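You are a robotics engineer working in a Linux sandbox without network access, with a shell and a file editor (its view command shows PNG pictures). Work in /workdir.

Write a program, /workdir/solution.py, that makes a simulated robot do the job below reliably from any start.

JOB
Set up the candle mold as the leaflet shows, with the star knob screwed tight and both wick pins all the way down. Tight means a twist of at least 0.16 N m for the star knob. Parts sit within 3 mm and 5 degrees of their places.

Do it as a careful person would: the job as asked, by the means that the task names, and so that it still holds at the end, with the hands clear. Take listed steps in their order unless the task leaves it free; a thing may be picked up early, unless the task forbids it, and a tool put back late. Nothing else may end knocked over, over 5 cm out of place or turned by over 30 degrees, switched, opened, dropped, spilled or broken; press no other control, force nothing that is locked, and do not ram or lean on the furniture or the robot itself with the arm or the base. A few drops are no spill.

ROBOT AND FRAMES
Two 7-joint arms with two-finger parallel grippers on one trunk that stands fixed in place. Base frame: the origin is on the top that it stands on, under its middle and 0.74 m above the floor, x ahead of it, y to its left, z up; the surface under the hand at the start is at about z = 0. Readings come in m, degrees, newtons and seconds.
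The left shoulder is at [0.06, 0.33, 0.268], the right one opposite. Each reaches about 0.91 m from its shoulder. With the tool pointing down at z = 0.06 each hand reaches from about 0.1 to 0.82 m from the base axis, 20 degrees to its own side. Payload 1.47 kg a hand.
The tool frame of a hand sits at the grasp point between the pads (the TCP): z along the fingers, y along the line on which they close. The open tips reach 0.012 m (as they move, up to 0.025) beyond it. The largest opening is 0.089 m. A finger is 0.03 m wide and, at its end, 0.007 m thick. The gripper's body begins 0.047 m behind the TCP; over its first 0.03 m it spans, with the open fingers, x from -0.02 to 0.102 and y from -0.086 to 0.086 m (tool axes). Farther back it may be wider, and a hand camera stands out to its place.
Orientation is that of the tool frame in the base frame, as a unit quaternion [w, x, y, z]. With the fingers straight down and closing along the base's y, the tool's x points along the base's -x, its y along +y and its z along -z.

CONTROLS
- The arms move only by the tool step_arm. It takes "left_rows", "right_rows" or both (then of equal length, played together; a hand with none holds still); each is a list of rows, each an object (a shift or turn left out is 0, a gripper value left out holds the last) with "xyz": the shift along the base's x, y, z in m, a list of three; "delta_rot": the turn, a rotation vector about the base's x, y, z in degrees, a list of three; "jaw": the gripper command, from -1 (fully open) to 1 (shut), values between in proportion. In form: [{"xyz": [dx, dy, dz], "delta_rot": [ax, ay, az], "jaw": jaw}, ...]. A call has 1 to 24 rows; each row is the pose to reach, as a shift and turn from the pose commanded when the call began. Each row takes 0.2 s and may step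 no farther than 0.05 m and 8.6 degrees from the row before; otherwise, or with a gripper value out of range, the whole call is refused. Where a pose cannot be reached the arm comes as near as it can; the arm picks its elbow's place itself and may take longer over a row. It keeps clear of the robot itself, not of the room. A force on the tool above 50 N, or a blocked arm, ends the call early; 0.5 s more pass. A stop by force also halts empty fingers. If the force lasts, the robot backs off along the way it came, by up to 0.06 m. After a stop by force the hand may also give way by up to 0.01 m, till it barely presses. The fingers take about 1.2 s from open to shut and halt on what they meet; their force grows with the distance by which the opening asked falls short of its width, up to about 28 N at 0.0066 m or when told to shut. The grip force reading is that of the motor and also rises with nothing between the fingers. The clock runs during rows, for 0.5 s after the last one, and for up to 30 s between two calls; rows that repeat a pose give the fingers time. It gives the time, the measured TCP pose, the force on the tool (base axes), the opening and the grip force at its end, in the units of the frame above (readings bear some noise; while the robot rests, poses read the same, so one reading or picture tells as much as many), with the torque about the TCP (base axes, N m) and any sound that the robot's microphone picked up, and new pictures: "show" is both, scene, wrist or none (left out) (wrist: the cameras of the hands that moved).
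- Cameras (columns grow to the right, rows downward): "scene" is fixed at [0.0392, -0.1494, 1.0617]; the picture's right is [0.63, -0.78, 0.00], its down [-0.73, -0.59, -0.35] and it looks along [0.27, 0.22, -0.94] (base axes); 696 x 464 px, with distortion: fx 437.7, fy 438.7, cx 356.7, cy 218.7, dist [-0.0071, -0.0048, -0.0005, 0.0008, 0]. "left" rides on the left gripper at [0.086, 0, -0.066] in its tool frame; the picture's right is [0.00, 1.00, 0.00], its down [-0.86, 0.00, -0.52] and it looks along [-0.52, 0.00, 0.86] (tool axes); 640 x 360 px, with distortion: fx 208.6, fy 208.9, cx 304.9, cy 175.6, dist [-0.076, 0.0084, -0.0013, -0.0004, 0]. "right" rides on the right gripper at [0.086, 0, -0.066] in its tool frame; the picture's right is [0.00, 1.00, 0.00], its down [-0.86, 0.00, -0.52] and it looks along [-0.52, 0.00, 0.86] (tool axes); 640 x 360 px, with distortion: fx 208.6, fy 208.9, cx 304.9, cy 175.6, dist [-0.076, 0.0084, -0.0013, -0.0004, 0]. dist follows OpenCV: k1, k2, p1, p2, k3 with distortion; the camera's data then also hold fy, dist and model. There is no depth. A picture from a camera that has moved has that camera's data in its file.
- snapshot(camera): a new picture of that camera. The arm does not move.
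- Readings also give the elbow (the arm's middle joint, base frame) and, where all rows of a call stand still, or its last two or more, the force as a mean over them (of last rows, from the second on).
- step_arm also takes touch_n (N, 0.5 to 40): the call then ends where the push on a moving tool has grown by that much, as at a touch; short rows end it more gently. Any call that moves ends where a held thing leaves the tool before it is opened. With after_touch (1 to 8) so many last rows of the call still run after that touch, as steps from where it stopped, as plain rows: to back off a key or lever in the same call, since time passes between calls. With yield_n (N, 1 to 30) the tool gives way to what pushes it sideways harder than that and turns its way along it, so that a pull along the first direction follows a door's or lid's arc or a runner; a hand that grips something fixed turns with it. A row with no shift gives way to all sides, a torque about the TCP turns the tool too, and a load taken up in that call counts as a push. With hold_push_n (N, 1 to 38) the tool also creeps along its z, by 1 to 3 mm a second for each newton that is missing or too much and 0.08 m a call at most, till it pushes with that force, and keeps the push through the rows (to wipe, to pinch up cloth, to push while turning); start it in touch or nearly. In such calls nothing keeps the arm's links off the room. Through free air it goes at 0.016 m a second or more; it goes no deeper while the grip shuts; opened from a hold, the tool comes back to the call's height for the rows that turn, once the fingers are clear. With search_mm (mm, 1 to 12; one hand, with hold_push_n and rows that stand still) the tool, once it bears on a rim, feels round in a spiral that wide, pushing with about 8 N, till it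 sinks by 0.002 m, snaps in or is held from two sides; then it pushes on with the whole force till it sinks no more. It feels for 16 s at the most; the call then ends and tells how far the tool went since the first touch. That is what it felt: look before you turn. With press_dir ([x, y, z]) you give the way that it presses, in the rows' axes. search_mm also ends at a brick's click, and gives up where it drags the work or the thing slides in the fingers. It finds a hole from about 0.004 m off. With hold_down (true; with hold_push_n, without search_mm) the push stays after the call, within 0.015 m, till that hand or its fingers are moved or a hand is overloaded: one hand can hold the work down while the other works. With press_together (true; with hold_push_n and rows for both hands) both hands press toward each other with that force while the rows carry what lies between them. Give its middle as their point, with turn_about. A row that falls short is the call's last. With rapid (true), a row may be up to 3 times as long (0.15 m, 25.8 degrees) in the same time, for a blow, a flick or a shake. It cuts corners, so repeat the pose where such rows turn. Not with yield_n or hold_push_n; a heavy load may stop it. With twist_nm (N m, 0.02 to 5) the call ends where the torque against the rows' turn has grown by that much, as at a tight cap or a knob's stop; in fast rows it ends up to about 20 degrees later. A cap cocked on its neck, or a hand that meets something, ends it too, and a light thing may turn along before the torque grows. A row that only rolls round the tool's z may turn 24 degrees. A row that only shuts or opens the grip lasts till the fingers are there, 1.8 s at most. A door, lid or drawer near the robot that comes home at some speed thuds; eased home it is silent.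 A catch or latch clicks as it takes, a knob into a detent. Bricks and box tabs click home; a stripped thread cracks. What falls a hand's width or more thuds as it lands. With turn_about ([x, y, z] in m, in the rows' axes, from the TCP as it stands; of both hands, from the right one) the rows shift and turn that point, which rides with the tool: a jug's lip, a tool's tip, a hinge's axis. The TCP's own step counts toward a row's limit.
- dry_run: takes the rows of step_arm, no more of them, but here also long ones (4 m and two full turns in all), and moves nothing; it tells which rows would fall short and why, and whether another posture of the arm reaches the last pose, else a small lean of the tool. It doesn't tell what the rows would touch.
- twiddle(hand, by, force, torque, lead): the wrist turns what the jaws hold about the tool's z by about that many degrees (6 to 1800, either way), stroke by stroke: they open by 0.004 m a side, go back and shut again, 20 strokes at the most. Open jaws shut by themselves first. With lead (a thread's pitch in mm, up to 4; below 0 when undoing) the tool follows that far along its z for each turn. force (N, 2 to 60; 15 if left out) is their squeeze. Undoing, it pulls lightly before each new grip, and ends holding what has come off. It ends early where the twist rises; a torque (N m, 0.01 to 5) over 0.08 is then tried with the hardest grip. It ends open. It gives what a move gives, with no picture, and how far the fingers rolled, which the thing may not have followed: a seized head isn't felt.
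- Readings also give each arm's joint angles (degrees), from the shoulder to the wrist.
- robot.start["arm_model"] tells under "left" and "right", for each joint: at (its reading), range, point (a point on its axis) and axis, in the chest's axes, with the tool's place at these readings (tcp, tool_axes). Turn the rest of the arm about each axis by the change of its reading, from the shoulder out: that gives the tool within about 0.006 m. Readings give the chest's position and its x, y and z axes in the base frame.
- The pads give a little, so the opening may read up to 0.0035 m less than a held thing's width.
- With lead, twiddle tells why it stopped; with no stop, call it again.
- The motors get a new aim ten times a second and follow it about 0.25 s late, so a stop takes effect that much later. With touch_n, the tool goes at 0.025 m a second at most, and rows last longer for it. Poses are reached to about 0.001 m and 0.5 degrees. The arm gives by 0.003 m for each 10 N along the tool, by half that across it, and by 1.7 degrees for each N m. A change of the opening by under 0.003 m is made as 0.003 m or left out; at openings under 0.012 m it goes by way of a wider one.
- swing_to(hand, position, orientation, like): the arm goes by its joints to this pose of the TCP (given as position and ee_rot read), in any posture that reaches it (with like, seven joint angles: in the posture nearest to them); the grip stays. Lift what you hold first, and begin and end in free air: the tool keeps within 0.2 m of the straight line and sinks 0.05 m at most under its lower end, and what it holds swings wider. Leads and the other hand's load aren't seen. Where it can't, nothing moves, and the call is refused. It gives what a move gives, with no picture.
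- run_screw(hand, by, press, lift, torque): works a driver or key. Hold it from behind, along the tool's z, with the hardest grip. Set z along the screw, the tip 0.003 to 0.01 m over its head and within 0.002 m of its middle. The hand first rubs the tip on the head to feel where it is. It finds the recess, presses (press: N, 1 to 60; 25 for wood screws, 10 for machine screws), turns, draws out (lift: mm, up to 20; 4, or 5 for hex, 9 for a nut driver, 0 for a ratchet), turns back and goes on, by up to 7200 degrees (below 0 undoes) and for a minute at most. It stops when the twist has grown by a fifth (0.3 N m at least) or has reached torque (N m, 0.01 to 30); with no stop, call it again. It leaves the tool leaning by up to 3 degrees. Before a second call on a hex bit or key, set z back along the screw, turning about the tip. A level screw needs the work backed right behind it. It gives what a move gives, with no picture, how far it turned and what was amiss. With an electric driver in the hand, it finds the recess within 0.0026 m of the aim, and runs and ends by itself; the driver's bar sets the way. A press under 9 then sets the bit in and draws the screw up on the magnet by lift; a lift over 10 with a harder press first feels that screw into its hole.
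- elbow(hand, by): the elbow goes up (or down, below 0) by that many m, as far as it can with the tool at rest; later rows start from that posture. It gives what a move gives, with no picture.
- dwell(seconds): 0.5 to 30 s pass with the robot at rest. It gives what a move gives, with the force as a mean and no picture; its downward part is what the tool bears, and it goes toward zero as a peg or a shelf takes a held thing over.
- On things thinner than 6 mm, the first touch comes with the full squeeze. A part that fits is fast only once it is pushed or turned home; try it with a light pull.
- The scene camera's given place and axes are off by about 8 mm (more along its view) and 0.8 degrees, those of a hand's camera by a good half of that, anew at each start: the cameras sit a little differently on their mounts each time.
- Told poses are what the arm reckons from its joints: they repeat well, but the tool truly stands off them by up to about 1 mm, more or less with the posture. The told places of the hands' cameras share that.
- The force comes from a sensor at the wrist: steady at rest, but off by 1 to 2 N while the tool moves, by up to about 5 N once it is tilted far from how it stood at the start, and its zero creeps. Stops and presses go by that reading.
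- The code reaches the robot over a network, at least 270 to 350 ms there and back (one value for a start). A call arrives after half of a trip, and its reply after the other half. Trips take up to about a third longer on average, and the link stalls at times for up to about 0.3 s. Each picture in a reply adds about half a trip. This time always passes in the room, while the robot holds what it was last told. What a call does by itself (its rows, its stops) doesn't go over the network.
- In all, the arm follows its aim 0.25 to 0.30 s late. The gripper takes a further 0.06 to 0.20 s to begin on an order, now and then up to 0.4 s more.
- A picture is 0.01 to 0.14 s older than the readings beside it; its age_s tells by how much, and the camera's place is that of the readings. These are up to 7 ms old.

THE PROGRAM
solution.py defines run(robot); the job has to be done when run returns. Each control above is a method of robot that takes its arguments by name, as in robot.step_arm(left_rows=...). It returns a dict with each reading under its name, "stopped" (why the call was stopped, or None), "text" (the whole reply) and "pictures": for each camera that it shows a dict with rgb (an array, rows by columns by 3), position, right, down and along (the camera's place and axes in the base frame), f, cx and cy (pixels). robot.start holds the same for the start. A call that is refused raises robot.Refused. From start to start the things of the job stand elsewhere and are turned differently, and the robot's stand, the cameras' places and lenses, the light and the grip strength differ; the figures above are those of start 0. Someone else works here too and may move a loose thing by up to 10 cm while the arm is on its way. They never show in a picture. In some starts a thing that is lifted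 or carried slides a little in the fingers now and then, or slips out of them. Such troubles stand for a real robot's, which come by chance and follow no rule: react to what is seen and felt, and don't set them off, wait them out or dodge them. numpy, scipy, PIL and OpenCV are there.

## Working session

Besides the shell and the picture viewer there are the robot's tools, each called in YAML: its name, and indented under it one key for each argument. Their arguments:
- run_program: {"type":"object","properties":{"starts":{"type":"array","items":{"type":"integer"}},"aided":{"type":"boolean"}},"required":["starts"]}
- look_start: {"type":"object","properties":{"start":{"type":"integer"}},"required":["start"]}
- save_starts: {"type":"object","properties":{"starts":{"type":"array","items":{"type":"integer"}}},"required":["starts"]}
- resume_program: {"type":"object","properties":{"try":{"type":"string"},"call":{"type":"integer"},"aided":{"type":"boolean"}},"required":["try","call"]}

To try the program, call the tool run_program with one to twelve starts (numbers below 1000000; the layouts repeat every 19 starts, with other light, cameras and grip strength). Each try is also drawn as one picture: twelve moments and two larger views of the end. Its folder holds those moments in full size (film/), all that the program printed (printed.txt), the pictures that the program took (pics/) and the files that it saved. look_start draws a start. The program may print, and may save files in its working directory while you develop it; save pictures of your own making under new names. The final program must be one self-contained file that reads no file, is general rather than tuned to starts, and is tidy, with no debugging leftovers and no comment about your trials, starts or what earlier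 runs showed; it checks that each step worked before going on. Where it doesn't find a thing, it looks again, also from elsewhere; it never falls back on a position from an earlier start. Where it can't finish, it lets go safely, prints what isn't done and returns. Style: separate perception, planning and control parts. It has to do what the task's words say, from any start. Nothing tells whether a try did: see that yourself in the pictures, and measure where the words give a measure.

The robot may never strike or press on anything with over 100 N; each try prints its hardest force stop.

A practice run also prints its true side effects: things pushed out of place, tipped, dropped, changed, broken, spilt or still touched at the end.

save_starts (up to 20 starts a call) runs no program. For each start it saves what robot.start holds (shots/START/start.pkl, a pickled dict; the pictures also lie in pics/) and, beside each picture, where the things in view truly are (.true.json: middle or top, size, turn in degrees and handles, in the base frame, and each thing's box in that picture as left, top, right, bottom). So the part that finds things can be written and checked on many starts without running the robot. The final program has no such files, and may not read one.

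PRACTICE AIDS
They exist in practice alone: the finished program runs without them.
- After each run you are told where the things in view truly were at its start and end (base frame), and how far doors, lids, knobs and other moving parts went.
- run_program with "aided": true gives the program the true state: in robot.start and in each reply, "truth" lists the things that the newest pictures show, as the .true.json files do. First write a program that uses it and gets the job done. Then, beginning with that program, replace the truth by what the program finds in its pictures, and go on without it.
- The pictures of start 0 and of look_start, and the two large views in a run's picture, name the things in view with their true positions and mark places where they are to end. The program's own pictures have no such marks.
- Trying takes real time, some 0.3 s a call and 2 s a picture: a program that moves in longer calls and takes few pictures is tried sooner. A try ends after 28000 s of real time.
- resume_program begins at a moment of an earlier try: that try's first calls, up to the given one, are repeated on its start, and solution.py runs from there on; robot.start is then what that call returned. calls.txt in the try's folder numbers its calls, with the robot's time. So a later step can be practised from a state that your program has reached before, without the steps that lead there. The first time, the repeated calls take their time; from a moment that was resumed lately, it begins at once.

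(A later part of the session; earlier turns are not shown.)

```bash
cd /workdir/dev; cat src/40_control.py; cat src/50_job.py
```

```text
# ======================================================================================================
# Control
# ======================================================================================================

class Hands:
    """Moves the arms and keeps their newest readings."""

    def __init__(self, robot):
        self.robot = robot
        self.state = robot.start

    def call(self, control, **arguments):
        try:
            reply = getattr(self.robot, control)(**arguments)
        except self.robot.Refused as refusal:
            raise Barred(f"{control} was refused: {refusal}") from None
        if "left_position" in reply:
            self.state = reply
        return reply

    def pose(self, side):
        w, x, y, z = self.state[side + "_ee_rot"]
        return frame(Rotation.from_quat([x, y, z, w]).as_matrix(), self.state[side + "_position"])

    def joints(self, side):
        return np.array(self.state[side + "_joint angles"], float)

    def opening(self, side):
        return self.state[side + "_opening"]

    def force(self, side):
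        return np.array(self.state[side + "_contact_force"], float)

    def twist(self, side):
        """The torque about the fingers' line that resists a clockwise turn."""
        return -float(np.dot(self.state[side + "_ft_torque"], self.pose(side)[:3, 2]))

    def height(self, side):
        return self.state[side + "_position"][2]

    def swing(self, arm, joints):
        pose = arm.tool(joints)
        x, y, z, w = Rotation.from_matrix(pose[:3, :3]).as_quat().tolist()
        reply = self.call("swing_to", hand=arm.side, position=pose[:3, 3].tolist(), orientation=[w, x, y, z],
                          like=joints.tolist())
        if reply["stopped"]:
            raise Trouble(f"the {arm.side} arm was stopped on its way: {reply['stopped']}")

    def step(self, side, rows, **options):
        """Plays rows with one hand; returns why it was stopped, or None."""
        return self.call("step_arm", **{side + "_rows": rows}, **options)["stopped"]

    def move(self, side, corners, step=0.04, opening=None, **options):
        """Goes along straight lines through the corners."""
        start = self.pose(side)
        for stretch in itertools.count():
            poses = [pose for a, b in zip([start] + corners, corners) for pose in between(a, b, step * 1.2 ** stretch, 8.0)]
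            if len(poses) <= 24 or stretch > 12:
                break
        jaw = {} if opening is None else {"jaw": jaw_for(opening)}
        rows = [{"xyz": way.tolist(), "delta_rot": turn.tolist(), **jaw}
                for way, turn in (difference(start, pose) for pose in poses)]
        return self.step(side, rows, **options)

    def go(self, side, corners, **options):
        """The same through free air, where any stop or shortfall is trouble."""
        stopped = self.move(side, corners, **options)
        way, turn = difference(self.pose(side), corners[-1])
        if stopped or np.linalg.norm(way) > 0.006 or np.linalg.norm(turn) > 4:
            raise Trouble(f"the {side} hand did not arrive: {stopped or 'it fell short'}")

    def settle(self, side, goal, point):
        """Goes to a pose and shifts the hand till a point that rides with it stands right."""
        self.go(side, [goal], step=0.015)
        for _ in range(2):
            error = (carry(goal, point) - carry(self.pose(side), point)) * (1, 1, 0)
            if np.linalg.norm(error) > 0.0004:
                self.step(side, [{"xyz": error.tolist()}])

    def sink(self, side, depth, pace):
        """Goes straight down, at this pace (m a row), till the hand touches something."""
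        count = int(np.clip(np.ceil(depth / pace), 1, 24))
        return self.step(side, [{"xyz": [0, 0, -depth * (i + 1) / count]} for i in range(count)], touch_n=3)

    def press(self, side, newtons):
        self.step(side, [{}] * 3, hold_push_n=newtons, press_dir=[0, 0, -1])

    def roll(self, side, degrees, pace, **options):
        """Turns the hand about its fingers' line, clockwise as the hand sees it."""
        count, axis = int(np.ceil(abs(degrees) / pace)), self.pose(side)[:3, 2]
        return self.step(side, [{"delta_rot": (axis * degrees * (i + 1) / count).tolist()} for i in range(count)],
                         **options)

    def grip(self, side, opening):
        self.step(side, [{"jaw": jaw_for(opening)}])
        return self.opening(side)


def jaw_for(opening):
    return float(np.clip(1 - 2 * opening / FULL_OPENING, -1, 1))



# ======================================================================================================
# The job
# ======================================================================================================

STEPS = [("seal", -1), ("seal", 1), ("tube", -1), ("tube", 1), ("yoke", 0), ("knob", 0), ("pin", -1), ("pin", 1)]
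TRIES_A_STEP = 10
PECKS = 0.0012 * np.array([(0, 0), (1, 0), (-1, 0), (0, 1), (0, -1), (2, 0), (-2, 0),
                           (1.2, 1.2), (-1.2, 1.2), (1.2, -1.2), (-1.2, -1.2), (3, 0), (-3, 0)])
THREAD_PITCH_MM, TIGHT_TWIST = 1.25, 0.22


@dataclass
class Hold:
    """A part in a hand: how it was taken, where it sits in the tool frame, and where it is to go."""
    side: str
    transfer: Transfer
    place: np.ndarray


class Job:
    def __init__(self, robot):
        self.hands = Hands(robot)
        self.arms = {side: Arm(side, robot.start) for side in SIDES}
        self.scene = Scene([arm.column(0.065) for arm in self.arms.values()])
        self.planner = Planner(self.arms, self.scene, self.hands.joints)
        self.mounts = {side: Mount(carry(invert(self.hands.pose(side)), robot.start["pictures"][side]["position"]))
                       for side in SIDES}
        self.side = SIDES[0]
        self.hold = None
        self.way_back = []
        self.trying = None
        self.knob_tight = False

    # ---- Getting about and looking

    @property
    def mold(self):
        if not self.scene.of_kind("base"):
            raise Moved("the base is not where it was")
        return self.scene.of_kind("base")[0]

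    def swing_to(self, side, goal):
        barred = []
        load = Thing(self.scene.held.kind, self.hold.place) if self.hold and self.hold.side == side else None
        while np.abs(self.hands.joints(side) - goal).max() > 2 and len(barred) < 5:
            space = self.planner.space(side, other_joints=self.hands.joints(OTHER[side]))
            path = plan_swings(space, self.hands.joints(side), goal, self.hands.opening(side), load, barred)
            if path is None:
                raise Trouble(f"no free way was found for the {side} arm")
            try:
                for joints in path:
                    leg = (self.hands.joints(side), joints)
                    self.hands.swing(self.arms[side], joints)
                return
            except Barred:
                barred.append(leg)
        if barred:
            raise Trouble(f"the {side} arm cannot swing there")

    def park(self, side):
        if np.linalg.norm(self.hands.pose(side)[:3, 3] - self.arms[side].tool(self.planner.rest[side])[:3, 3]) > 0.02:
            self.swing_to(side, self.planner.rest[side])

    def travel(self, side, joints):
        self.park(OTHER[side])
        self.side = side
        self.swing_to(side, joints)

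    def view(self, side):
        picture = self.hands.call("snapshot", camera=side)["pictures"][side]
        if self.hold:
            self.scene.held.pose = self.hands.pose(self.hold.side) @ self.hold.place
        return View(picture, self.mounts[side], self.hands.pose(side), self.hands.opening(side))

    def views_from(self, side, postures):
        """Takes a picture from each posture that the arm can get to."""
        for joints in postures:
            if joints is not None:
                try:
                    self.travel(side, joints)
                except Trouble as trouble:
                    print(f"A view is left out: {trouble}.")
                else:
                    yield self.view(side)

    def survey(self):
        """Finds the things from above, and learns how each camera sits by looking at the base from three sides."""
        scene, planner = self.scene, self.planner
        scene.things, scene.calibrated = [], False
        planner.unseen = [box(0.8, 1.4, 0, 0.28, x=0.65)]
        rises = {side: max(0.38 - self.hands.height(side), 0) for side in SIDES}
        self.hands.call("step_arm", **{side + "_rows": [{"xyz": [0, 0, rises[side] * (i + 1) / 5]} for i in range(5)]
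                                       for side in SIDES})
        overviews = [view for side in SIDES[::-1]
                     for view in self.views_from(side, [planner.posture(side, pose) for pose in overview_poses(side)])]
        scene.map_table(overviews)
        scene.discover(overviews, overviews, ("leaflet", "base", "board", "seal", "yoke"))
        if scene.missing("leaflet") or scene.missing("base"):
            raise Trouble("the leaflet or the base was not found")
        planner.unseen = [box(0.9, 1.4, 0, 0.135, x=0.6)]
        views = list(overviews)
        for side in SIDES:
            close = list(self.views_from(side, planner.round_views(side, self.mold.middle)))
            mount = self.mounts[side]
            mount.pose, mount.doubt = frame(), MOUNT_DOUBT
            if len(close) < 2 or not scene.calibrate(mount, [view for view in overviews if view.mount is mount] + close):
                raise Moved("the views of the base do not agree")
            views += close
        scene.things, scene.calibrated, planner.unseen = [], True, []
        scene.discover(overviews, views)

    def search(self, needed):
        """Looks for whatever is missing, from one place after another, till the needed kinds are all found."""
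        views = [self.view(self.side)]
        sides = (self.side, OTHER[self.side])
        more = (view for side in sides
                for view in self.views_from(side, [self.planner.posture(side, pose) for pose in search_poses(side)]))
        while views[-1] is not None:
            self.scene.discover(views[-2:], views, [kind for kind in KIT if self.scene.missing(kind)])
            if not any(self.scene.missing(kind) for kind in needed):
                return
            views.append(next(more, None))

    def look_at(self, target, earlier=()):
        """Measures the target, its neighbours and what the hand holds; ends the try if any has moved."""
        view = self.view(self.side)
        if self.hold:
            self.check_hold(view)
        if self.scene.update([*earlier, view], target.middle, target) > 0.007:
            raise Moved(f"things at the {target.kind} are not as they were")
        return view

    # ---- Taking and letting go

    def check_hold(self, view):
        hold, tool = self.hold, self.hands.pose(self.hold.side)
        if self.slipped():
            raise Moved(f"the {self.scene.held.kind} slipped out")
        if not self.scene.measure_held(view, tool):
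            print(f"The {self.scene.held.kind} does not show well in the hand.")
        hold.place = invert(tool) @ self.scene.held.pose

    def slipped(self):
        return self.hands.opening(self.hold.side) < 0.7 * self.hold.transfer.grasp.width

    def take(self, transfer):
        part, grasp, visit = transfer.part, transfer.grasp, transfer.take
        side, (above, near, at) = visit.side, visit.way_in
        planned = at @ invert(grasp.pose)
        self.travel(side, visit.joints)
        first = self.look_at(part)
        self.way_back = [above]
        self.hands.go(side, [near], opening=grasp.wide)
        self.look_at(part, [first])
        change = nearest_twin(part.kind, part.pose, planned) @ invert(planned)
        self.way_back = [change @ near, above]
        self.hands.go(side, [change @ near, change @ at], step=0.008, touch_n=5)
        tool = self.hands.pose(side)
        if not 0.8 * grasp.width < self.hands.grip(side, 0) < grasp.width + 0.005:
            self.hands.grip(side, grasp.wide)
            raise Trouble(f"the fingers did not close on the {part.kind} as planned")
        self.hold, self.scene.held = Hold(side, transfer, invert(tool) @ change @ planned), part
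        self.way_back = [moved(corner, (change @ at - at)[:3, 3]) for corner in visit.way_out]
        self.back_away()
        self.check_hold(self.view(side))

    def back_away(self):
        corners, self.way_back = self.way_back, []
        if corners:
            self.hands.move(self.side, corners)

    def let_go(self, visit):
        """Opens the fingers and draws them back; returns the part."""
        side, part = self.side, self.scene.held
        part.pose = self.hands.pose(side) @ self.hold.place
        self.hands.grip(side, self.hold.transfer.grasp.wide)
        self.hold = self.scene.held = None
        back = self.hands.pose(side) @ shift(z=-BACK_OFF)
        self.way_back = [visit.way_out[-1]]
        self.hands.move(side, [back], step=0.02)
        return part

    def plan_put(self, goal):
        hold = self.hold
        grasp = replace(hold.transfer.grasp, pose=invert(hold.place))
        return self.planner.put(hold.side, self.scene.held, grasp, goal, self.hands.joints(hold.side))

    def set_down(self, goal=None):
        """Stands the held part on bare mat."""
        side, part = self.hold.side, self.scene.held
        goals = itertools.chain([goal] if goal else [], itertools.islice(self.planner.stopovers(part, part.middle), 12))
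        visit = next(filter(None, map(self.plan_put, goals)), None)
        if visit is None:
            raise Trouble(f"no place was found to set the {part.kind} down")
        pose = visit.way_in[-1] @ self.hold.place
        self.travel(side, visit.joints)
        view = self.view(side)
        self.check_hold(view)
        if self.scene.update([view], pose[:3, 3]) > 0.007:
            raise Moved("things near the bare mat are not as they were")
        self.way_back = [visit.way_in[0]]
        self.hands.go(side, [moved(pose, 0.005 * UP) @ invert(self.hold.place)])
        self.hands.sink(side, 0.014, 0.001)
        self.let_go(visit)
        self.scene.update([self.view(side)], part.middle, part)
        self.back_away()

    # ---- Fitting

    def aim_for(self, step, like, view):
        """The pose of a part in its seat, turned about like another; a pin follows the yoke as it really lies."""
        kind, end = step
        seat = self.mold.pose @ seat_of(kind, end)
        if kind == "pin":
            yoke = next(part for part in self.mold.fitted if part.kind == "yoke")
            share, pose = self.scene.measure_on(self.mold, yoke, view, 0.001)
            if share > 0.5:
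                holes = carry(pose, [(-CAVITY_X, 0, YOKE[2]), (CAVITY_X, 0, YOKE[2])])
                seat[:2, 3] = holes[np.linalg.norm(holes - seat[:3, 3], axis=1).argmin(), :2]
        return nearest_twin(kind, seat, like, any_turn=kind == "knob")

    def lower(self, height):
        """Feels its way down toward a height of the hand; returns by how much it stays above that."""
        side = self.side
        for _ in range(4):
            start = self.hands.height(side)
            for goal, pace in ((start - 0.008, 0.001), (height + 0.008, 0.004), (height - 0.002, 0.001)):
                depth = self.hands.height(side) - goal
                if (start - height > 0.03 or goal < height) and depth > 0 and self.hands.sink(side, depth, pace):
                    break
            stop = self.hands.height(side)
            self.hands.press(side, 5)
            if self.hands.height(side) - height < 0.002 or stop - self.hands.height(side) < 0.001:
                break
        return self.hands.height(side) - height

    def thread_takes(self):
        """Turns the knob onto the post under a light push, then tries it with a light pull."""
        side, hands = self.side, self.hands
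        turn = min(float(self.arms[side].room_to_roll(hands.joints(side))), 200.0)
        hands.roll(side, turn, 12, hold_push_n=4, twist_nm=0.12)
        height = hands.height(side)
        for _ in range(8):
            hands.step(side, [{"xyz": [0, 0, 0.0008]}])
            if hands.force(side)[2] < -2.0:
                return True
            if hands.height(side) > height + 0.002:
                break
        hands.step(side, [{"xyz": [0, 0, 0.005]}])
        hands.roll(side, -turn, 20)
        return False

    def tighten(self, height):
        """Screws the knob down to where the hand is at this height, and checks the twist that it then takes."""
        side, hands = self.side, self.hands
        for _ in range(4):
            if hands.call("twiddle", hand=side, by=1800, lead=THREAD_PITCH_MM, torque=TIGHT_TWIST)["stopped"]:
                break
        for _ in range(3):
            if self.arms[side].room_to_roll(hands.joints(side)) < 30:
                hands.roll(side, -60, 20)
            idle = hands.twist(side)
            hands.grip(side, 0)
            stopped = hands.roll(side, 24, 1, hold_push_n=8, twist_nm=TIGHT_TWIST)
            self.knob_tight = bool(stopped) and hands.twist(side) - idle > 0.18 and hands.height(side) - height < 0.003
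            hands.grip(side, self.hold.transfer.grasp.wide)
            if self.knob_tight:
                return

    def insert(self, step, like):
        """Lowers the held part into its seat; where it lands on a rim, it tries again a little to the side."""
        side, kind, entry = self.side, step[0], ENTRY_DEPTH[step[0]]
        for peck in PECKS:
            seat = self.aim_for(step, like, self.look_at(self.mold))
            ahead = unit(self.hands.pose(side)[:3, 0] * (1, 1, 0))
            tool = moved(seat, peck[0] * ahead + peck[1] * np.cross(UP, ahead)) @ invert(self.hold.place)
            self.hands.settle(side, moved(tool, (entry + 0.003) * UP), self.hold.place[:3, 3])
            self.way_back = [moved(tool, (entry + 0.012) * UP), self.way_back[-1]]
            if kind == "knob":
                self.lower(tool[2, 3] + entry)
                if self.thread_takes():
                    self.tighten(tool[2, 3])
                    return
            elif self.lower(tool[2, 3]) < 0.003:
                return
            self.hands.move(side, [moved(tool, (entry + 0.006) * UP)], step=0.01)
        raise Trouble(f"the {kind} does not go in")

    def deliver(self, step):
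        """Puts the held part into its seat and checks that it sits there; sets it down if it is held unsuitably."""
        side, kind, goal = self.hold.side, self.scene.held.kind, self.hold.transfer.goal
        seat = Goal(self.mold.pose @ seat_of(*step), True)
        visit = self.plan_put(seat) if kind == step[0] else None
        if visit is None:
            return self.set_down(None if goal.on_mold else goal)
        like = visit.way_in[-1] @ self.hold.place
        self.travel(side, visit.joints)
        seat = self.aim_for(step, like, self.look_at(self.mold))
        self.way_back = [visit.way_in[0]]
        self.hands.go(side, [moved(seat, (ENTRY_DEPTH[kind] + 0.01) * UP) @ invert(self.hold.place)])
        self.insert(step, like)
        part = self.let_go(visit)
        self.confirm(part, step)
        self.back_away()

    def confirm(self, part, step):
        """Counts a part as fitted if the camera finds it in its seat; otherwise it is a loose part again."""
        mold, view = self.mold, self.view(self.side)
        seat = nearest_twin(part.kind, seat_of(*step), invert(mold.pose) @ part.pose, any_turn=part.kind == "knob")
        fitted = Thing(part.kind, seat)
        self.scene.things.remove(part)
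        mold.fitted.append(fitted)
        self.scene.update([view], mold.middle, mold)
        share, pose = self.scene.measure_on(mold, fitted, view, 0.003)
        self.report(part.kind, share, invert(mold.pose @ seat) @ pose)
        if part.kind != "knob" and (share < 0.3 or fitted.gap_to(invert(mold.pose) @ pose) > 0.005):
            mold.fitted.remove(fitted)
            if share > 0.3:
                self.scene.things.append(Thing(part.kind, pose, 9 * DRIFT))
            raise Trouble(f"the {part.kind} does not sit in its place")

    def report(self, *what):
        pass

    # ---- The order of things

    def steps_left(self):
        fitted = [part for mold in self.scene.of_kind("base") for part in mold.fitted] or self.scene.last_fitted
        done = {(part.kind, round(part.pose[0, 3] / CAVITY_X)) for part in fitted}
        return [step for step in STEPS if step not in done]

    def work_on(self, step):
        if not self.scene.calibrated:
            self.survey()
        if any(self.scene.missing(kind) for kind in KIT):
            self.search(("base", step[0]))
        if not self.hold:
            parts = self.scene.of_kind(step[0])
            if not parts:
                raise Trouble(f"no {step[0]} was found")
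            transfer = self.planner.fetch(parts, Goal(self.mold.pose @ seat_of(*step), True))
            self.trying = (step[0], transfer.take.side, transfer.grasp.pitch)
            self.take(transfer)
        self.deliver(step)

    def recover(self):
        if self.hold and self.slipped():
            self.scene.lose(self.scene.held)
            self.hold = self.scene.held = None
        self.back_away()

    def assemble(self):
        tries = Counter()
        while self.steps_left() and tries[self.steps_left()[0]] < TRIES_A_STEP:
            step, self.trying = self.steps_left()[0], None
            tries[step] += 1
            try:
                self.work_on(step)
            except Trouble as trouble:
                print(f"At the {step[0]}: {trouble}.")
                self.planner.setbacks[self.trying] += 0 if isinstance(trouble, Moved) else 3
                self.recover()

    def finish(self):
        """Sets down what is still held, takes the hands away and tells how the job stands."""
        for action in [self.set_down] * bool(self.hold) + [lambda: self.park(self.side)]:
            try:
                action()
            except Trouble as trouble:
                print(f"While clearing away: {trouble}.")
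                self.recover()
        left = [f"a {kind} is not fitted" for kind, _ in self.steps_left()]
        left += ["the knob is not tight"] * (not self.knob_tight)
        print("Not done: " + ", ".join(left) + "." if left else "The mold is set up.")


def run(robot):
    job = Job(robot)
    job.assemble()
    job.finish()
```

```bash
cd /workdir/dev; cat src/10_parts.py src/15_hand.py src/20_perception.py
```

```text
# ======================================================================================================
# The kit. Each part has its origin under its middle and its z upward as it sits in the finished mold.
# ======================================================================================================

PLATE = (0.170, 0.076, 0.012)
CAVITY_X, RECESS_RADIUS, RECESS_FLOOR = 0.045, 0.026, 0.010
POST_RADIUS, POST_TOP = 0.004, 0.124
FLANGE_RADIUS, FLANGE_TOP, PLUG_RADIUS, SEAL_TOP = 0.025, 0.010, 0.0215, 0.018
TUBE_RADIUS, BORE_RADIUS, TUBE_LENGTH = 0.0244, 0.0219, 0.0848
YOKE, BOSS_HEIGHT = (0.146, 0.020, 0.018), 0.006
HUB_RADIUS, HUB_TOP, STAR_RADIUS, STAR_FLATS, KNOB_TOP = 0.008, 0.011, 0.018, 0.032, 0.023
SHAFT_RADIUS, HEAD_RADIUS, HEAD_BOTTOM, PIN_TOP = 0.002, 0.007, 0.096, 0.118
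BOARD = (0.170, 0.190, 0.009)
HOLDER_RADIUS, HOLDER_TOP, PIN_IN_HOLDER = 0.016, 0.049, 0.011
LEAFLET_WIDTH, LEAFLET_LENGTH, LEAFLET_LEAN, LEAFLET_DEPTH = 0.420, 0.297, 27.0, 0.193

TUBE_SEAT = RECESS_FLOOR + FLANGE_TOP
YOKE_TOP = TUBE_SEAT + TUBE_LENGTH + YOKE[2] - BOSS_HEIGHT
SEAT_HEIGHT = {"seal": RECESS_FLOOR, "tube": TUBE_SEAT, "yoke": YOKE_TOP - YOKE[2], "knob": YOKE_TOP,
               "pin": YOKE_TOP - HEAD_BOTTOM}
ENTRY_DEPTH = {"seal": PLATE[2] - RECESS_FLOOR, "tube": SEAL_TOP - FLANGE_TOP, "knob": POST_TOP - YOKE_TOP,
               "yoke": POST_TOP - YOKE_TOP + YOKE[2] - BOSS_HEIGHT, "pin": HEAD_BOTTOM}

SOLIDS = {
    "base": [box(PLATE[0], PLATE[1], 0, PLATE[2]), drum(POST_RADIUS, 0, POST_TOP)],
    "seal": [drum(FLANGE_RADIUS, 0, FLANGE_TOP), drum(PLUG_RADIUS, FLANGE_TOP, SEAL_TOP)],
    "tube": [drum(TUBE_RADIUS, 0, TUBE_LENGTH)],
    "yoke": [box(YOKE[0], YOKE[1], 0, YOKE[2])],
    "knob": [drum(HUB_RADIUS, 0, HUB_TOP), drum(STAR_RADIUS, HUB_TOP, KNOB_TOP)],
    "pin": [drum(SHAFT_RADIUS, 0, HEAD_BOTTOM), drum(HEAD_RADIUS, HEAD_BOTTOM, PIN_TOP)],
    "board": [box(BOARD[0], BOARD[1], 0, BOARD[2])],
    "holder": [drum(HOLDER_RADIUS, 0, HOLDER_TOP)],
    "leaflet": [box(LEAFLET_WIDTH, 0.02, 0, LEAFLET_LENGTH + 0.006, y=0.008).at(spin("x", -LEAFLET_LEAN)),
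                box(LEAFLET_WIDTH, 0.10, 0, 0.16, y=0.135), box(LEAFLET_WIDTH, LEAFLET_DEPTH, 0, 0.01, y=0.097)],
}


def lathe(*profile, x=0.0, y=0.0):
    """Points on a round body with these (radius, height) corners."""
    return np.vstack([ring(radius, 36, z) for radius, z in profile]) + (x, y, 0)


def slab(length, width, corner, *heights, x=0.0):
    """Points round a rectangle with rounded corners, at each height."""
    arcs = carry(spin("z", 7.5), ring(corner, 24))
    outline = arcs + np.sign(arcs) * (length / 2 - corner, width / 2 - corner, 0)
    return np.vstack([outline + (x, 0, z) for z in heights])


def lobe(turn):
    """Points round one lobe of the star knob."""
    angle = np.arange(-18, 19, 4.0)
    radius = 0.0151 + 0.0026 * np.cos(np.radians(6 * angle))
    outline = np.vstack([radius[:, None] * spin("z", turn + angle)[:, :3, 0], np.zeros(3)])
    return np.vstack([outline + 0.0116 * UP, outline + 0.0224 * UP])


# Convex lumps, with their paints, whose joint outline is what a camera sees of a part.
LUMPS = {
    "base": [("metal", lathe((POST_RADIUS, PLATE[2]), (POST_RADIUS, POST_TOP - 0.002), (0.0028, POST_TOP)))],
    "seal": [("red", lathe((0.024, 0), (FLANGE_RADIUS, 0.001), (FLANGE_RADIUS, FLANGE_TOP))),
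             ("red", lathe((PLUG_RADIUS, FLANGE_TOP), (PLUG_RADIUS, 0.014), (0.0198, SEAL_TOP)))],
    "tube": [("metal", lathe((TUBE_RADIUS, 0), (TUBE_RADIUS, TUBE_LENGTH)))],
    "yoke": [("yellow", slab(YOKE[0], YOKE[1], 0.005, BOSS_HEIGHT, YOKE[2]))]
    + [("yellow", np.vstack([slab(0.038, 0.015, 0.003, 0, x=x), slab(0.042, 0.018, 0.003, 0.003, BOSS_HEIGHT, x=x)]))
       for x in (-CAVITY_X, CAVITY_X)],
    "knob": [("slate", lathe((HUB_RADIUS, 0), (HUB_RADIUS, HUB_TOP))),
             ("slate", lathe((0.0136, 0.0116), (0.0136, 0.0224)))] + [("slate", lobe(60 * k)) for k in range(6)],
    "pin": [("metal", lathe((0.001, 0), (SHAFT_RADIUS, 0.002), (SHAFT_RADIUS, HEAD_BOTTOM))),
            ("blue", lathe((0.006, HEAD_BOTTOM), (HEAD_RADIUS, 0.097), (HEAD_RADIUS, 0.116), (0.0053, PIN_TOP)))],
    "board": [("not mat", slab(BOARD[0], BOARD[1], 0.010, 0, BOARD[2]))],
    "holder": [("not mat", lathe((HOLDER_RADIUS, 0), (HOLDER_RADIUS, HOLDER_TOP)))],
    "leaflet": [("pale", carry(spin("x", 90 - LEAFLET_LEAN) @ shift(y=LEAFLET_LENGTH / 2),
                               slab(LEAFLET_WIDTH, LEAFLET_LENGTH, 0.001, 0)))],
}

# Rims of flat faces that are brighter than what lies beyond: (points, face up 1 or down -1, outer 1 or hole -1).
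RIMS = {
    "base": [(slab(PLATE[0], PLATE[1], 0.010, PLATE[2]), 1, 1)]
    + [(lathe((RECESS_RADIUS, PLATE[2]), x=x), 1, -1) for x in (-CAVITY_X, CAVITY_X)],
    "seal": [(lathe((0.005, SEAL_TOP)), 1, -1)],
    "tube": [(lathe((radius, z)), face, side) for radius, side in ((TUBE_RADIUS, 1), (BORE_RADIUS, -1))
             for z, face in ((0, -1), (TUBE_LENGTH, 1))],
    "yoke": [(lathe((radius, YOKE[2]), x=x), 1, -1)
             for x, radius in ((-CAVITY_X, 0.0023), (0, 0.0043), (CAVITY_X, 0.0023))],
}


def seat_of(kind, end):
    """A part's pose on the base, at its end -1 or 1, or (0) on the post."""
    return shift(end * CAVITY_X, 0, SEAT_HEIGHT[kind])


def spread(shifts, turns):
    """The covariance of a pose from its deviations along (m) and about (degrees) three axes."""
    return np.diag(np.r_[np.broadcast_to(shifts, 3), np.radians(np.broadcast_to(turns, 3))] ** 2)


def spread_about(joint, shifts, turns, middle):
    """The same for deviations along and about a joint's axes, for a body whose middle lies elsewhere."""
    axes = joint[:3, :3]
    lever = np.block([[axes, np.cross(axes.T, middle - joint[:3, 3]).T], [np.zeros((3, 3)), axes]])
    return lever @ spread(shifts, turns) @ lever.T


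def twins_of(kind, step=12, any_turn=False):
    """Motions that leave a part looking the same; round parts, or on request all, turn in these steps."""
    periods = {} if any_turn else {"base": 180, "board": 90, "leaflet": 360, "yoke": 180, "knob": 60}
    turns = spin("z", np.arange(0, 360, periods.get(kind, step)))
    if kind == "tube":
        return np.concatenate([turns, shift(z=TUBE_LENGTH) @ spin("x", 180) @ turns])
    return turns


def nearest_twin(kind, pose, like, any_turn=False):
    """Of the poses in which a part looks the same, the one that is turned most like another."""
    twins = pose @ twins_of(kind, 0.5, any_turn)
    return twins[(twins[:, :3, :3] * like[:3, :3]).sum((1, 2)).argmax()]


@dataclass(eq=False)
class Thing:
    """A thing with its pose, the doubt about that pose, and the parts fitted to it (posed in its own frame)."""
    kind: str
    pose: np.ndarray
    doubt: np.ndarray = field(default_factory=lambda: spread(0.01, 10))
    fitted: list = field(default_factory=list)

    def members(self):
        return [(self.kind, self.pose)] + [(part.kind, self.pose @ part.pose) for part in self.fitted]

    def solids(self):
        return [solid.at(pose) for kind, pose in self.members() for solid in SOLIDS[kind]]

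    def points(self):
        return carry(self.pose, np.vstack([points for _, points in LUMPS[self.kind]]))

    def gap_to(self, pose):
        """How far the thing's points lie from where they would be in that pose, at the most."""
        own = np.vstack([points for _, points in LUMPS[self.kind]])
        return np.linalg.norm(carry(nearest_twin(self.kind, pose, self.pose), own) - self.points(), axis=1).max()

    @property
    def middle(self):
        points = self.points()
        return (points.min(0) + points.max(0)) / 2

    @property
    def tilt(self):
        return angle_between(self.pose[:3, 2], UP)


FULL_OPENING = 0.0889
MAST = [drum(0.055, 0, 0.09), box(0.19, 0.06, 0, 0.125, x=-0.03),
        drum(0.04, 0, 0.95).at(shift(0.016, 0, 0) @ spin("y", -13.7))]


def tip_reach(opening):
    """How far the fingertips stand beyond the TCP."""
    return float(np.sqrt(0.055 ** 2 - (opening / 2 - 0.009) ** 2) - 0.030)


def hand_solids(opening):
    """The parts of a hand that stand in its camera's view, in the tool frame."""
    pad, tip = opening / 2, tip_reach(opening)
    fingers = [box(0.032, width, tip - back, tip - front, y=side * (pad + width / 2)) for side in (-1, 1)
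               for width, front, back in ((0.008, -0.001, 0.02), (0.015, 0.008, 0.05), (0.04, 0.03, 0.1))]
    return fingers + [box(0.054, 0.12, -0.12, -0.044)]


# ======================================================================================================
# Perception
# ======================================================================================================

MAT_COLOUR = np.array([0.62, 1.0, 0.955], np.float32)
MOUNT_DOUBT = spread(0.005, 0.6)
PROBE_STEP = 0.5


def paint_match(paint, colours):
    """How well colours, scaled so that the mat has MAT_COLOUR, match a paint (the last is "mat"): from 0 to 1."""
    if paint.startswith("not "):
        return 1 - paint_match(paint[4:], colours)
    red, green, blue = np.moveaxis(colours, -1, 0)
    top = np.maximum(np.maximum(red, green), blue) + 0.08
    cool, warm = (green - red) / top, (green - blue) / top
    if paint == "red":
        return ramp(cool, -0.25, -0.45) * ramp(warm, 0.25, 0.15)
    if paint == "yellow":
        return ramp(warm, 0.2, 0.35) * ramp(cool, -0.45, -0.3)
    if paint == "blue":
        return ramp(warm, -0.1, -0.22) * ramp(cool, 0.1, 0.2)
    if paint == "pale":
        return ramp(top, 1.1, 1.4) * ramp(cool, 0.22, 0.12) * ramp(warm - cool, 0.2, 0.1)
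    if paint == "slate":
        bluish = ramp(warm - cool, 0.03, -0.05) * ramp(top, 1.6, 1.3) * ramp(warm, -0.3, -0.2)
        black = np.maximum(ramp(top, 0.55, 0.4) * ramp(warm - cool, 0.2, 0.1), ramp(top, 0.36, 0.26))
        return ramp(cool, 0.26, 0.18) * np.maximum(bluish, black)
    if paint == "dark":
        return ramp(top, 0.9, 0.6) * ramp(cool, 0.26, 0.18)
    return ramp(cool, 0.12, 0.26) * ramp(warm, -0.2, -0.1)


@dataclass(eq=False)
class Mount:
    """A hand camera's given place in the tool frame, and the correction of its pose with the doubt about that."""
    place: np.ndarray
    pose: np.ndarray = field(default_factory=frame)
    doubt: np.ndarray = field(default_factory=MOUNT_DOUBT.copy)


class View:
    """One picture of a hand's camera."""

    def __init__(self, picture, mount, tool, opening):
        self.mount = mount
        self.given = frame(np.array([picture[axis] for axis in ("right", "down", "along")]).T, carry(tool, mount.place))
        self.focal = np.array([picture["f"], picture.get("fy", picture["f"])])
        self.centre = np.array([picture["cx"], picture["cy"]])
        self.lens = picture.get("dist", [0.0] * 5)
        self.hand = [solid.at(tool) for solid in hand_solids(opening)]
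        self.rgb = np.ascontiguousarray(picture["rgb"])
        sparse = self.rgb[::4, ::4].reshape(-1, 3).astype(np.float32)
        green = sparse[:, 1]
        mat = (green - sparse[:, 0] > 0.2 * (green + 10)) & (np.abs(green - sparse[:, 2]) < 0.25 * green)
        self.gain = MAT_COLOUR / np.median(sparse[mat], 0) if mat.mean() > 0.02 else np.float32(1 / 110)

    @property
    def camera(self):
        return self.given @ self.mount.pose

    def pixels(self, points):
        local = carry(invert(self.camera), points)
        x, y = np.clip(local[..., :2] / np.maximum(local[..., 2:], 1e-4), -4, 4).T
        k1, k2, p1, p2, k3 = self.lens
        square = x * x + y * y
        scale = 1 + square * (k1 + square * (k2 + square * k3))
        return np.stack([x * scale + 2 * p1 * x * y + p2 * (square + 2 * x * x),
                         y * scale + 2 * p2 * x * y + p1 * (square + 2 * y * y)]).T * self.focal + self.centre

    def sees(self, points, solids):
        """Which points lie in the picture and are hidden neither by the hand nor by the solids."""
        pixels, eye = self.pixels(points), self.camera[:3, 3]
        seen = ((pixels > 3) & (pixels < np.array(self.rgb.shape[1::-1]) - 4)).all(1)
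        if seen.any():
            sight = unit(points[seen].mean(0) - eye)
            width = np.arccos(np.clip((unit(points[seen] - eye) @ sight).min(), -1, 1))
            for solid in self.hand + solids:
                away, size = solid.pose[:3, 3] - eye, np.linalg.norm(solid.half)
                distance = np.linalg.norm(away)
                if size > distance or np.arccos(away @ sight / distance) < width + np.arcsin(size / distance):
                    seen[seen] = ~solid.blocks(eye, points[seen])
        return seen

    def colours(self, pixels):
        """The scaled colours at a two-dimensional array of pixels."""
        return cv2.remap(self.rgb, pixels.astype(np.float32), None, cv2.INTER_LINEAR,
                         borderMode=cv2.BORDER_REPLICATE) * self.gain


def walk_round(corners, flat, spacing):
    """Evenly spaced places on a closed line: as points in space, their directions and points in the picture."""
    lengths = np.linalg.norm(np.roll(flat, -1, 0) - flat, axis=1) + 1e-9
    ends = np.cumsum(lengths)
    count = int(np.clip(ends[-1] / spacing, 8, 240))
    places = (np.arange(count) + 0.5) * ends[-1] / count
    side = np.searchsorted(ends, places)
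    share = ((ends[side] - places) / lengths[side])[:, None]
    ahead = (side + 1) % len(corners)
    return (share * corners[side] + (1 - share) * corners[ahead], unit(corners[ahead] - corners[side]),
            share * flat[side] + (1 - share) * flat[ahead])


def contour(view, kind, pose):
    """The edges that a part shows: points, their directions, points on their inner side, and their paints."""
    to_camera, pixel = invert(view.camera), 1 / view.focal[0]
    hulls, edges = [], []

    def flatten(points):
        local = carry(to_camera, points)
        return local[:, :2] / np.maximum(local[:, 2:], 0.005)

    for paint, lump in LUMPS[kind]:
        points = carry(pose, lump)
        flat = flatten(points)
        hull = cv2.convexHull(np.float32(flat * 1000), returnPoints=False)[:, 0]
        hulls.append((paint, points[hull], flat[hull]))
    for paint, corners, flat in hulls:
        points, directions, places = walk_round(corners, flat, 2.5 * pixel)
        outer = np.ones(len(points), bool)
        for _, _, other in hulls:
            if other is not flat:
                outward = unit(np.roll(other, -1, 0) - other)[:, ::-1] * (1, -1)
                outer &= (places @ outward.T - (other * outward).sum(1)).max(1) > 0.5 * pixel
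        edges.append((points[outer], directions[outer], 0 * points[outer] + corners.mean(0), [paint] * outer.sum()))
    for rim, face, side in RIMS.get(kind, []):
        corners = carry(pose, rim)
        if face * pose[:3, 2] @ unit(view.camera[:3, 3] - corners.mean(0)) > 0.2:
            points, directions, _ = walk_round(corners, flatten(corners), 2.5 * pixel)
            inner = points + 0.001 * side * np.cross(pose[:3, 2], directions)
            edges.append((points, directions, inner, ["rim"] * len(points)))
    return [np.concatenate(column) for column in zip(*edges)]


def find_edges(view, kind, pose, solids, reach):
    """Looks for a part's edges within reach (pixels) of where its pose puts them.

    Returns the edge points, how each moves across its edge in the picture (pixels per m), how far off it
    was found, and how sure that is.
    """
    points, directions, inner, paints = contour(view, kind, pose)
    seen = view.sees(points, solids)
    if seen.sum() < 4:
        return np.zeros((0, 3)), np.zeros((0, 3)), np.zeros(0), np.zeros(0)
    points, directions, inner, paints = points[seen], directions[seen], inner[seen], paints[seen]
    pixels = view.pixels(points)
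    slopes = np.stack([view.pixels(points + 1e-5 * axis) - pixels for axis in np.eye(3)], -1) / 1e-5
    along = unit(np.einsum("nij,nj->ni", slopes, directions))
    normals = along[:, ::-1] * (1, -1)
    normals *= np.sign(np.einsum("ni,nij,nj->n", normals, slopes, points - inner))[:, None]
    steps = np.arange(-reach - 2, reach + 2.01, PROBE_STEP)
    probes = pixels[:, None] + steps[:, None] * normals[:, None]
    profile = sum(view.colours(probes + beside * along[:, None]) for beside in (-0.7, 0, 0.7)) / 3
    change = profile[:, 5:-3] - profile[:, 3:-5]
    inside, outside, steps = profile[:, :-8], profile[:, 8:], steps[4:-4]
    strength = np.linalg.norm(change, axis=2)
    sure = 0.6 * ramp(strength, 0.04, 0.2)
    for paint in set(paints) - {"metal"}:
        rows = paints == paint
        if paint == "rim":
            strength[rows] = np.maximum(-change[rows].sum(2) / np.sqrt(3), 0)
            sure[rows] = ramp(strength[rows], 0.04, 0.3)
        else:
            sure[rows] = paint_match(paint, inside[rows]) * (1 - paint_match(paint, outside[rows]))
    peaks = (strength[:, 1:-1] >= strength[:, :-2]) & (strength[:, 1:-1] >= strength[:, 2:])
    merit = peaks * (np.sqrt(strength) * sure * np.exp(-0.7 * (steps / reach) ** 2))[:, 1:-1]
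    rows, best = np.arange(len(points)), merit.argmax(1) + 1
    before, peak, after = (strength[rows, best + i] for i in (-1, 0, 1))
    offsets = steps[best] + PROBE_STEP * np.clip(0.5 * (after - before) / (2 * peak - before - after + 1e-6), -1, 1)
    return points, np.einsum("ni,nij->nj", normals, slopes), offsets, sure[rows, best] * (merit.max(1) > 0)


def fit(things, views, others, reaches, mounts=()):
    """Moves the things (and corrects the given camera mounts) till their edges match the views.

    Each pose starts from its doubt and ends with a smaller one. Returns for each thing the share of its edges
    that were confirmed, and how many edges it should show.
    """
    unknowns = list(things) + list(mounts)
    slot = {item: np.arange(6) + 6 * i for i, item in enumerate(unknowns)}
    prior = block_diag(*[np.linalg.inv(item.doubt) for item in unknowns])
    total = np.zeros(len(prior))
    for reach in reaches:
        blocks = []
        pivots = {item: item.middle if item in things else np.zeros(3) for item in unknowns}
        members = [(thing, kind, pose, [solid.at(pose) for solid in SOLIDS[kind]])
                   for thing in list(things) + [other for other in others if other not in things]
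                   for kind, pose in thing.members()]
        for view, (thing, kind, pose, own) in itertools.product(views, members):
            if thing in things:
                solids = [solid for member in members if member[3] is not own for solid in member[3]]
                points, slopes, offsets, sure = find_edges(view, kind, pose, solids, reach)
                jacobian, columns = np.hstack([slopes, np.cross(points - pivots[thing], slopes)]), slot[thing]
                if view.mount in mounts:
                    axes, eye = view.given[:3, :3], view.given[:3, 3]
                    jacobian = np.hstack([jacobian, -slopes @ axes, -np.cross(points - eye, slopes) @ axes])
                    columns = np.r_[columns, slot[view.mount]]
                blocks.append((thing, columns, jacobian, offsets, sure))
        step = np.zeros(len(prior))
        for scale in np.array([0.6, 0.4, 0.25, 0.25]) * reach:
            normal, pull = prior.copy(), -prior @ total
            for _, columns, jacobian, offsets, sure in blocks:
                weights = sure / (1 + ((offsets - jacobian @ step[columns]) / max(scale, 0.6)) ** 2) ** 2
                # Blur makes all edges of a part seem a little too far out or in; that share is left aside.
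                weighted = jacobian.T * weights
                weighted -= np.outer(weighted.sum(1), weights) / (weights.sum() + 12)
                normal[np.ix_(columns, columns)] += weighted @ jacobian
                pull[columns] += weighted @ offsets
            step = np.linalg.solve(normal, pull)
        total += step
        for item in unknowns:
            item.pose = nudged(item.pose, step[slot[item]], pivots[item])
    doubt, confirmed, shown = np.linalg.inv(normal), dict.fromkeys(things, 0.0), dict.fromkeys(things, 0)
    for item in unknowns:
        item.doubt = doubt[np.ix_(slot[item], slot[item])]
    for thing, columns, jacobian, offsets, sure in blocks:
        confirmed[thing] += sure @ np.exp(-(offsets - jacobian @ step[columns]) ** 2 / 2)
        shown[thing] += len(sure)
    return [(confirmed[thing] / max(shown[thing], 1), shown[thing]) for thing in things]
```

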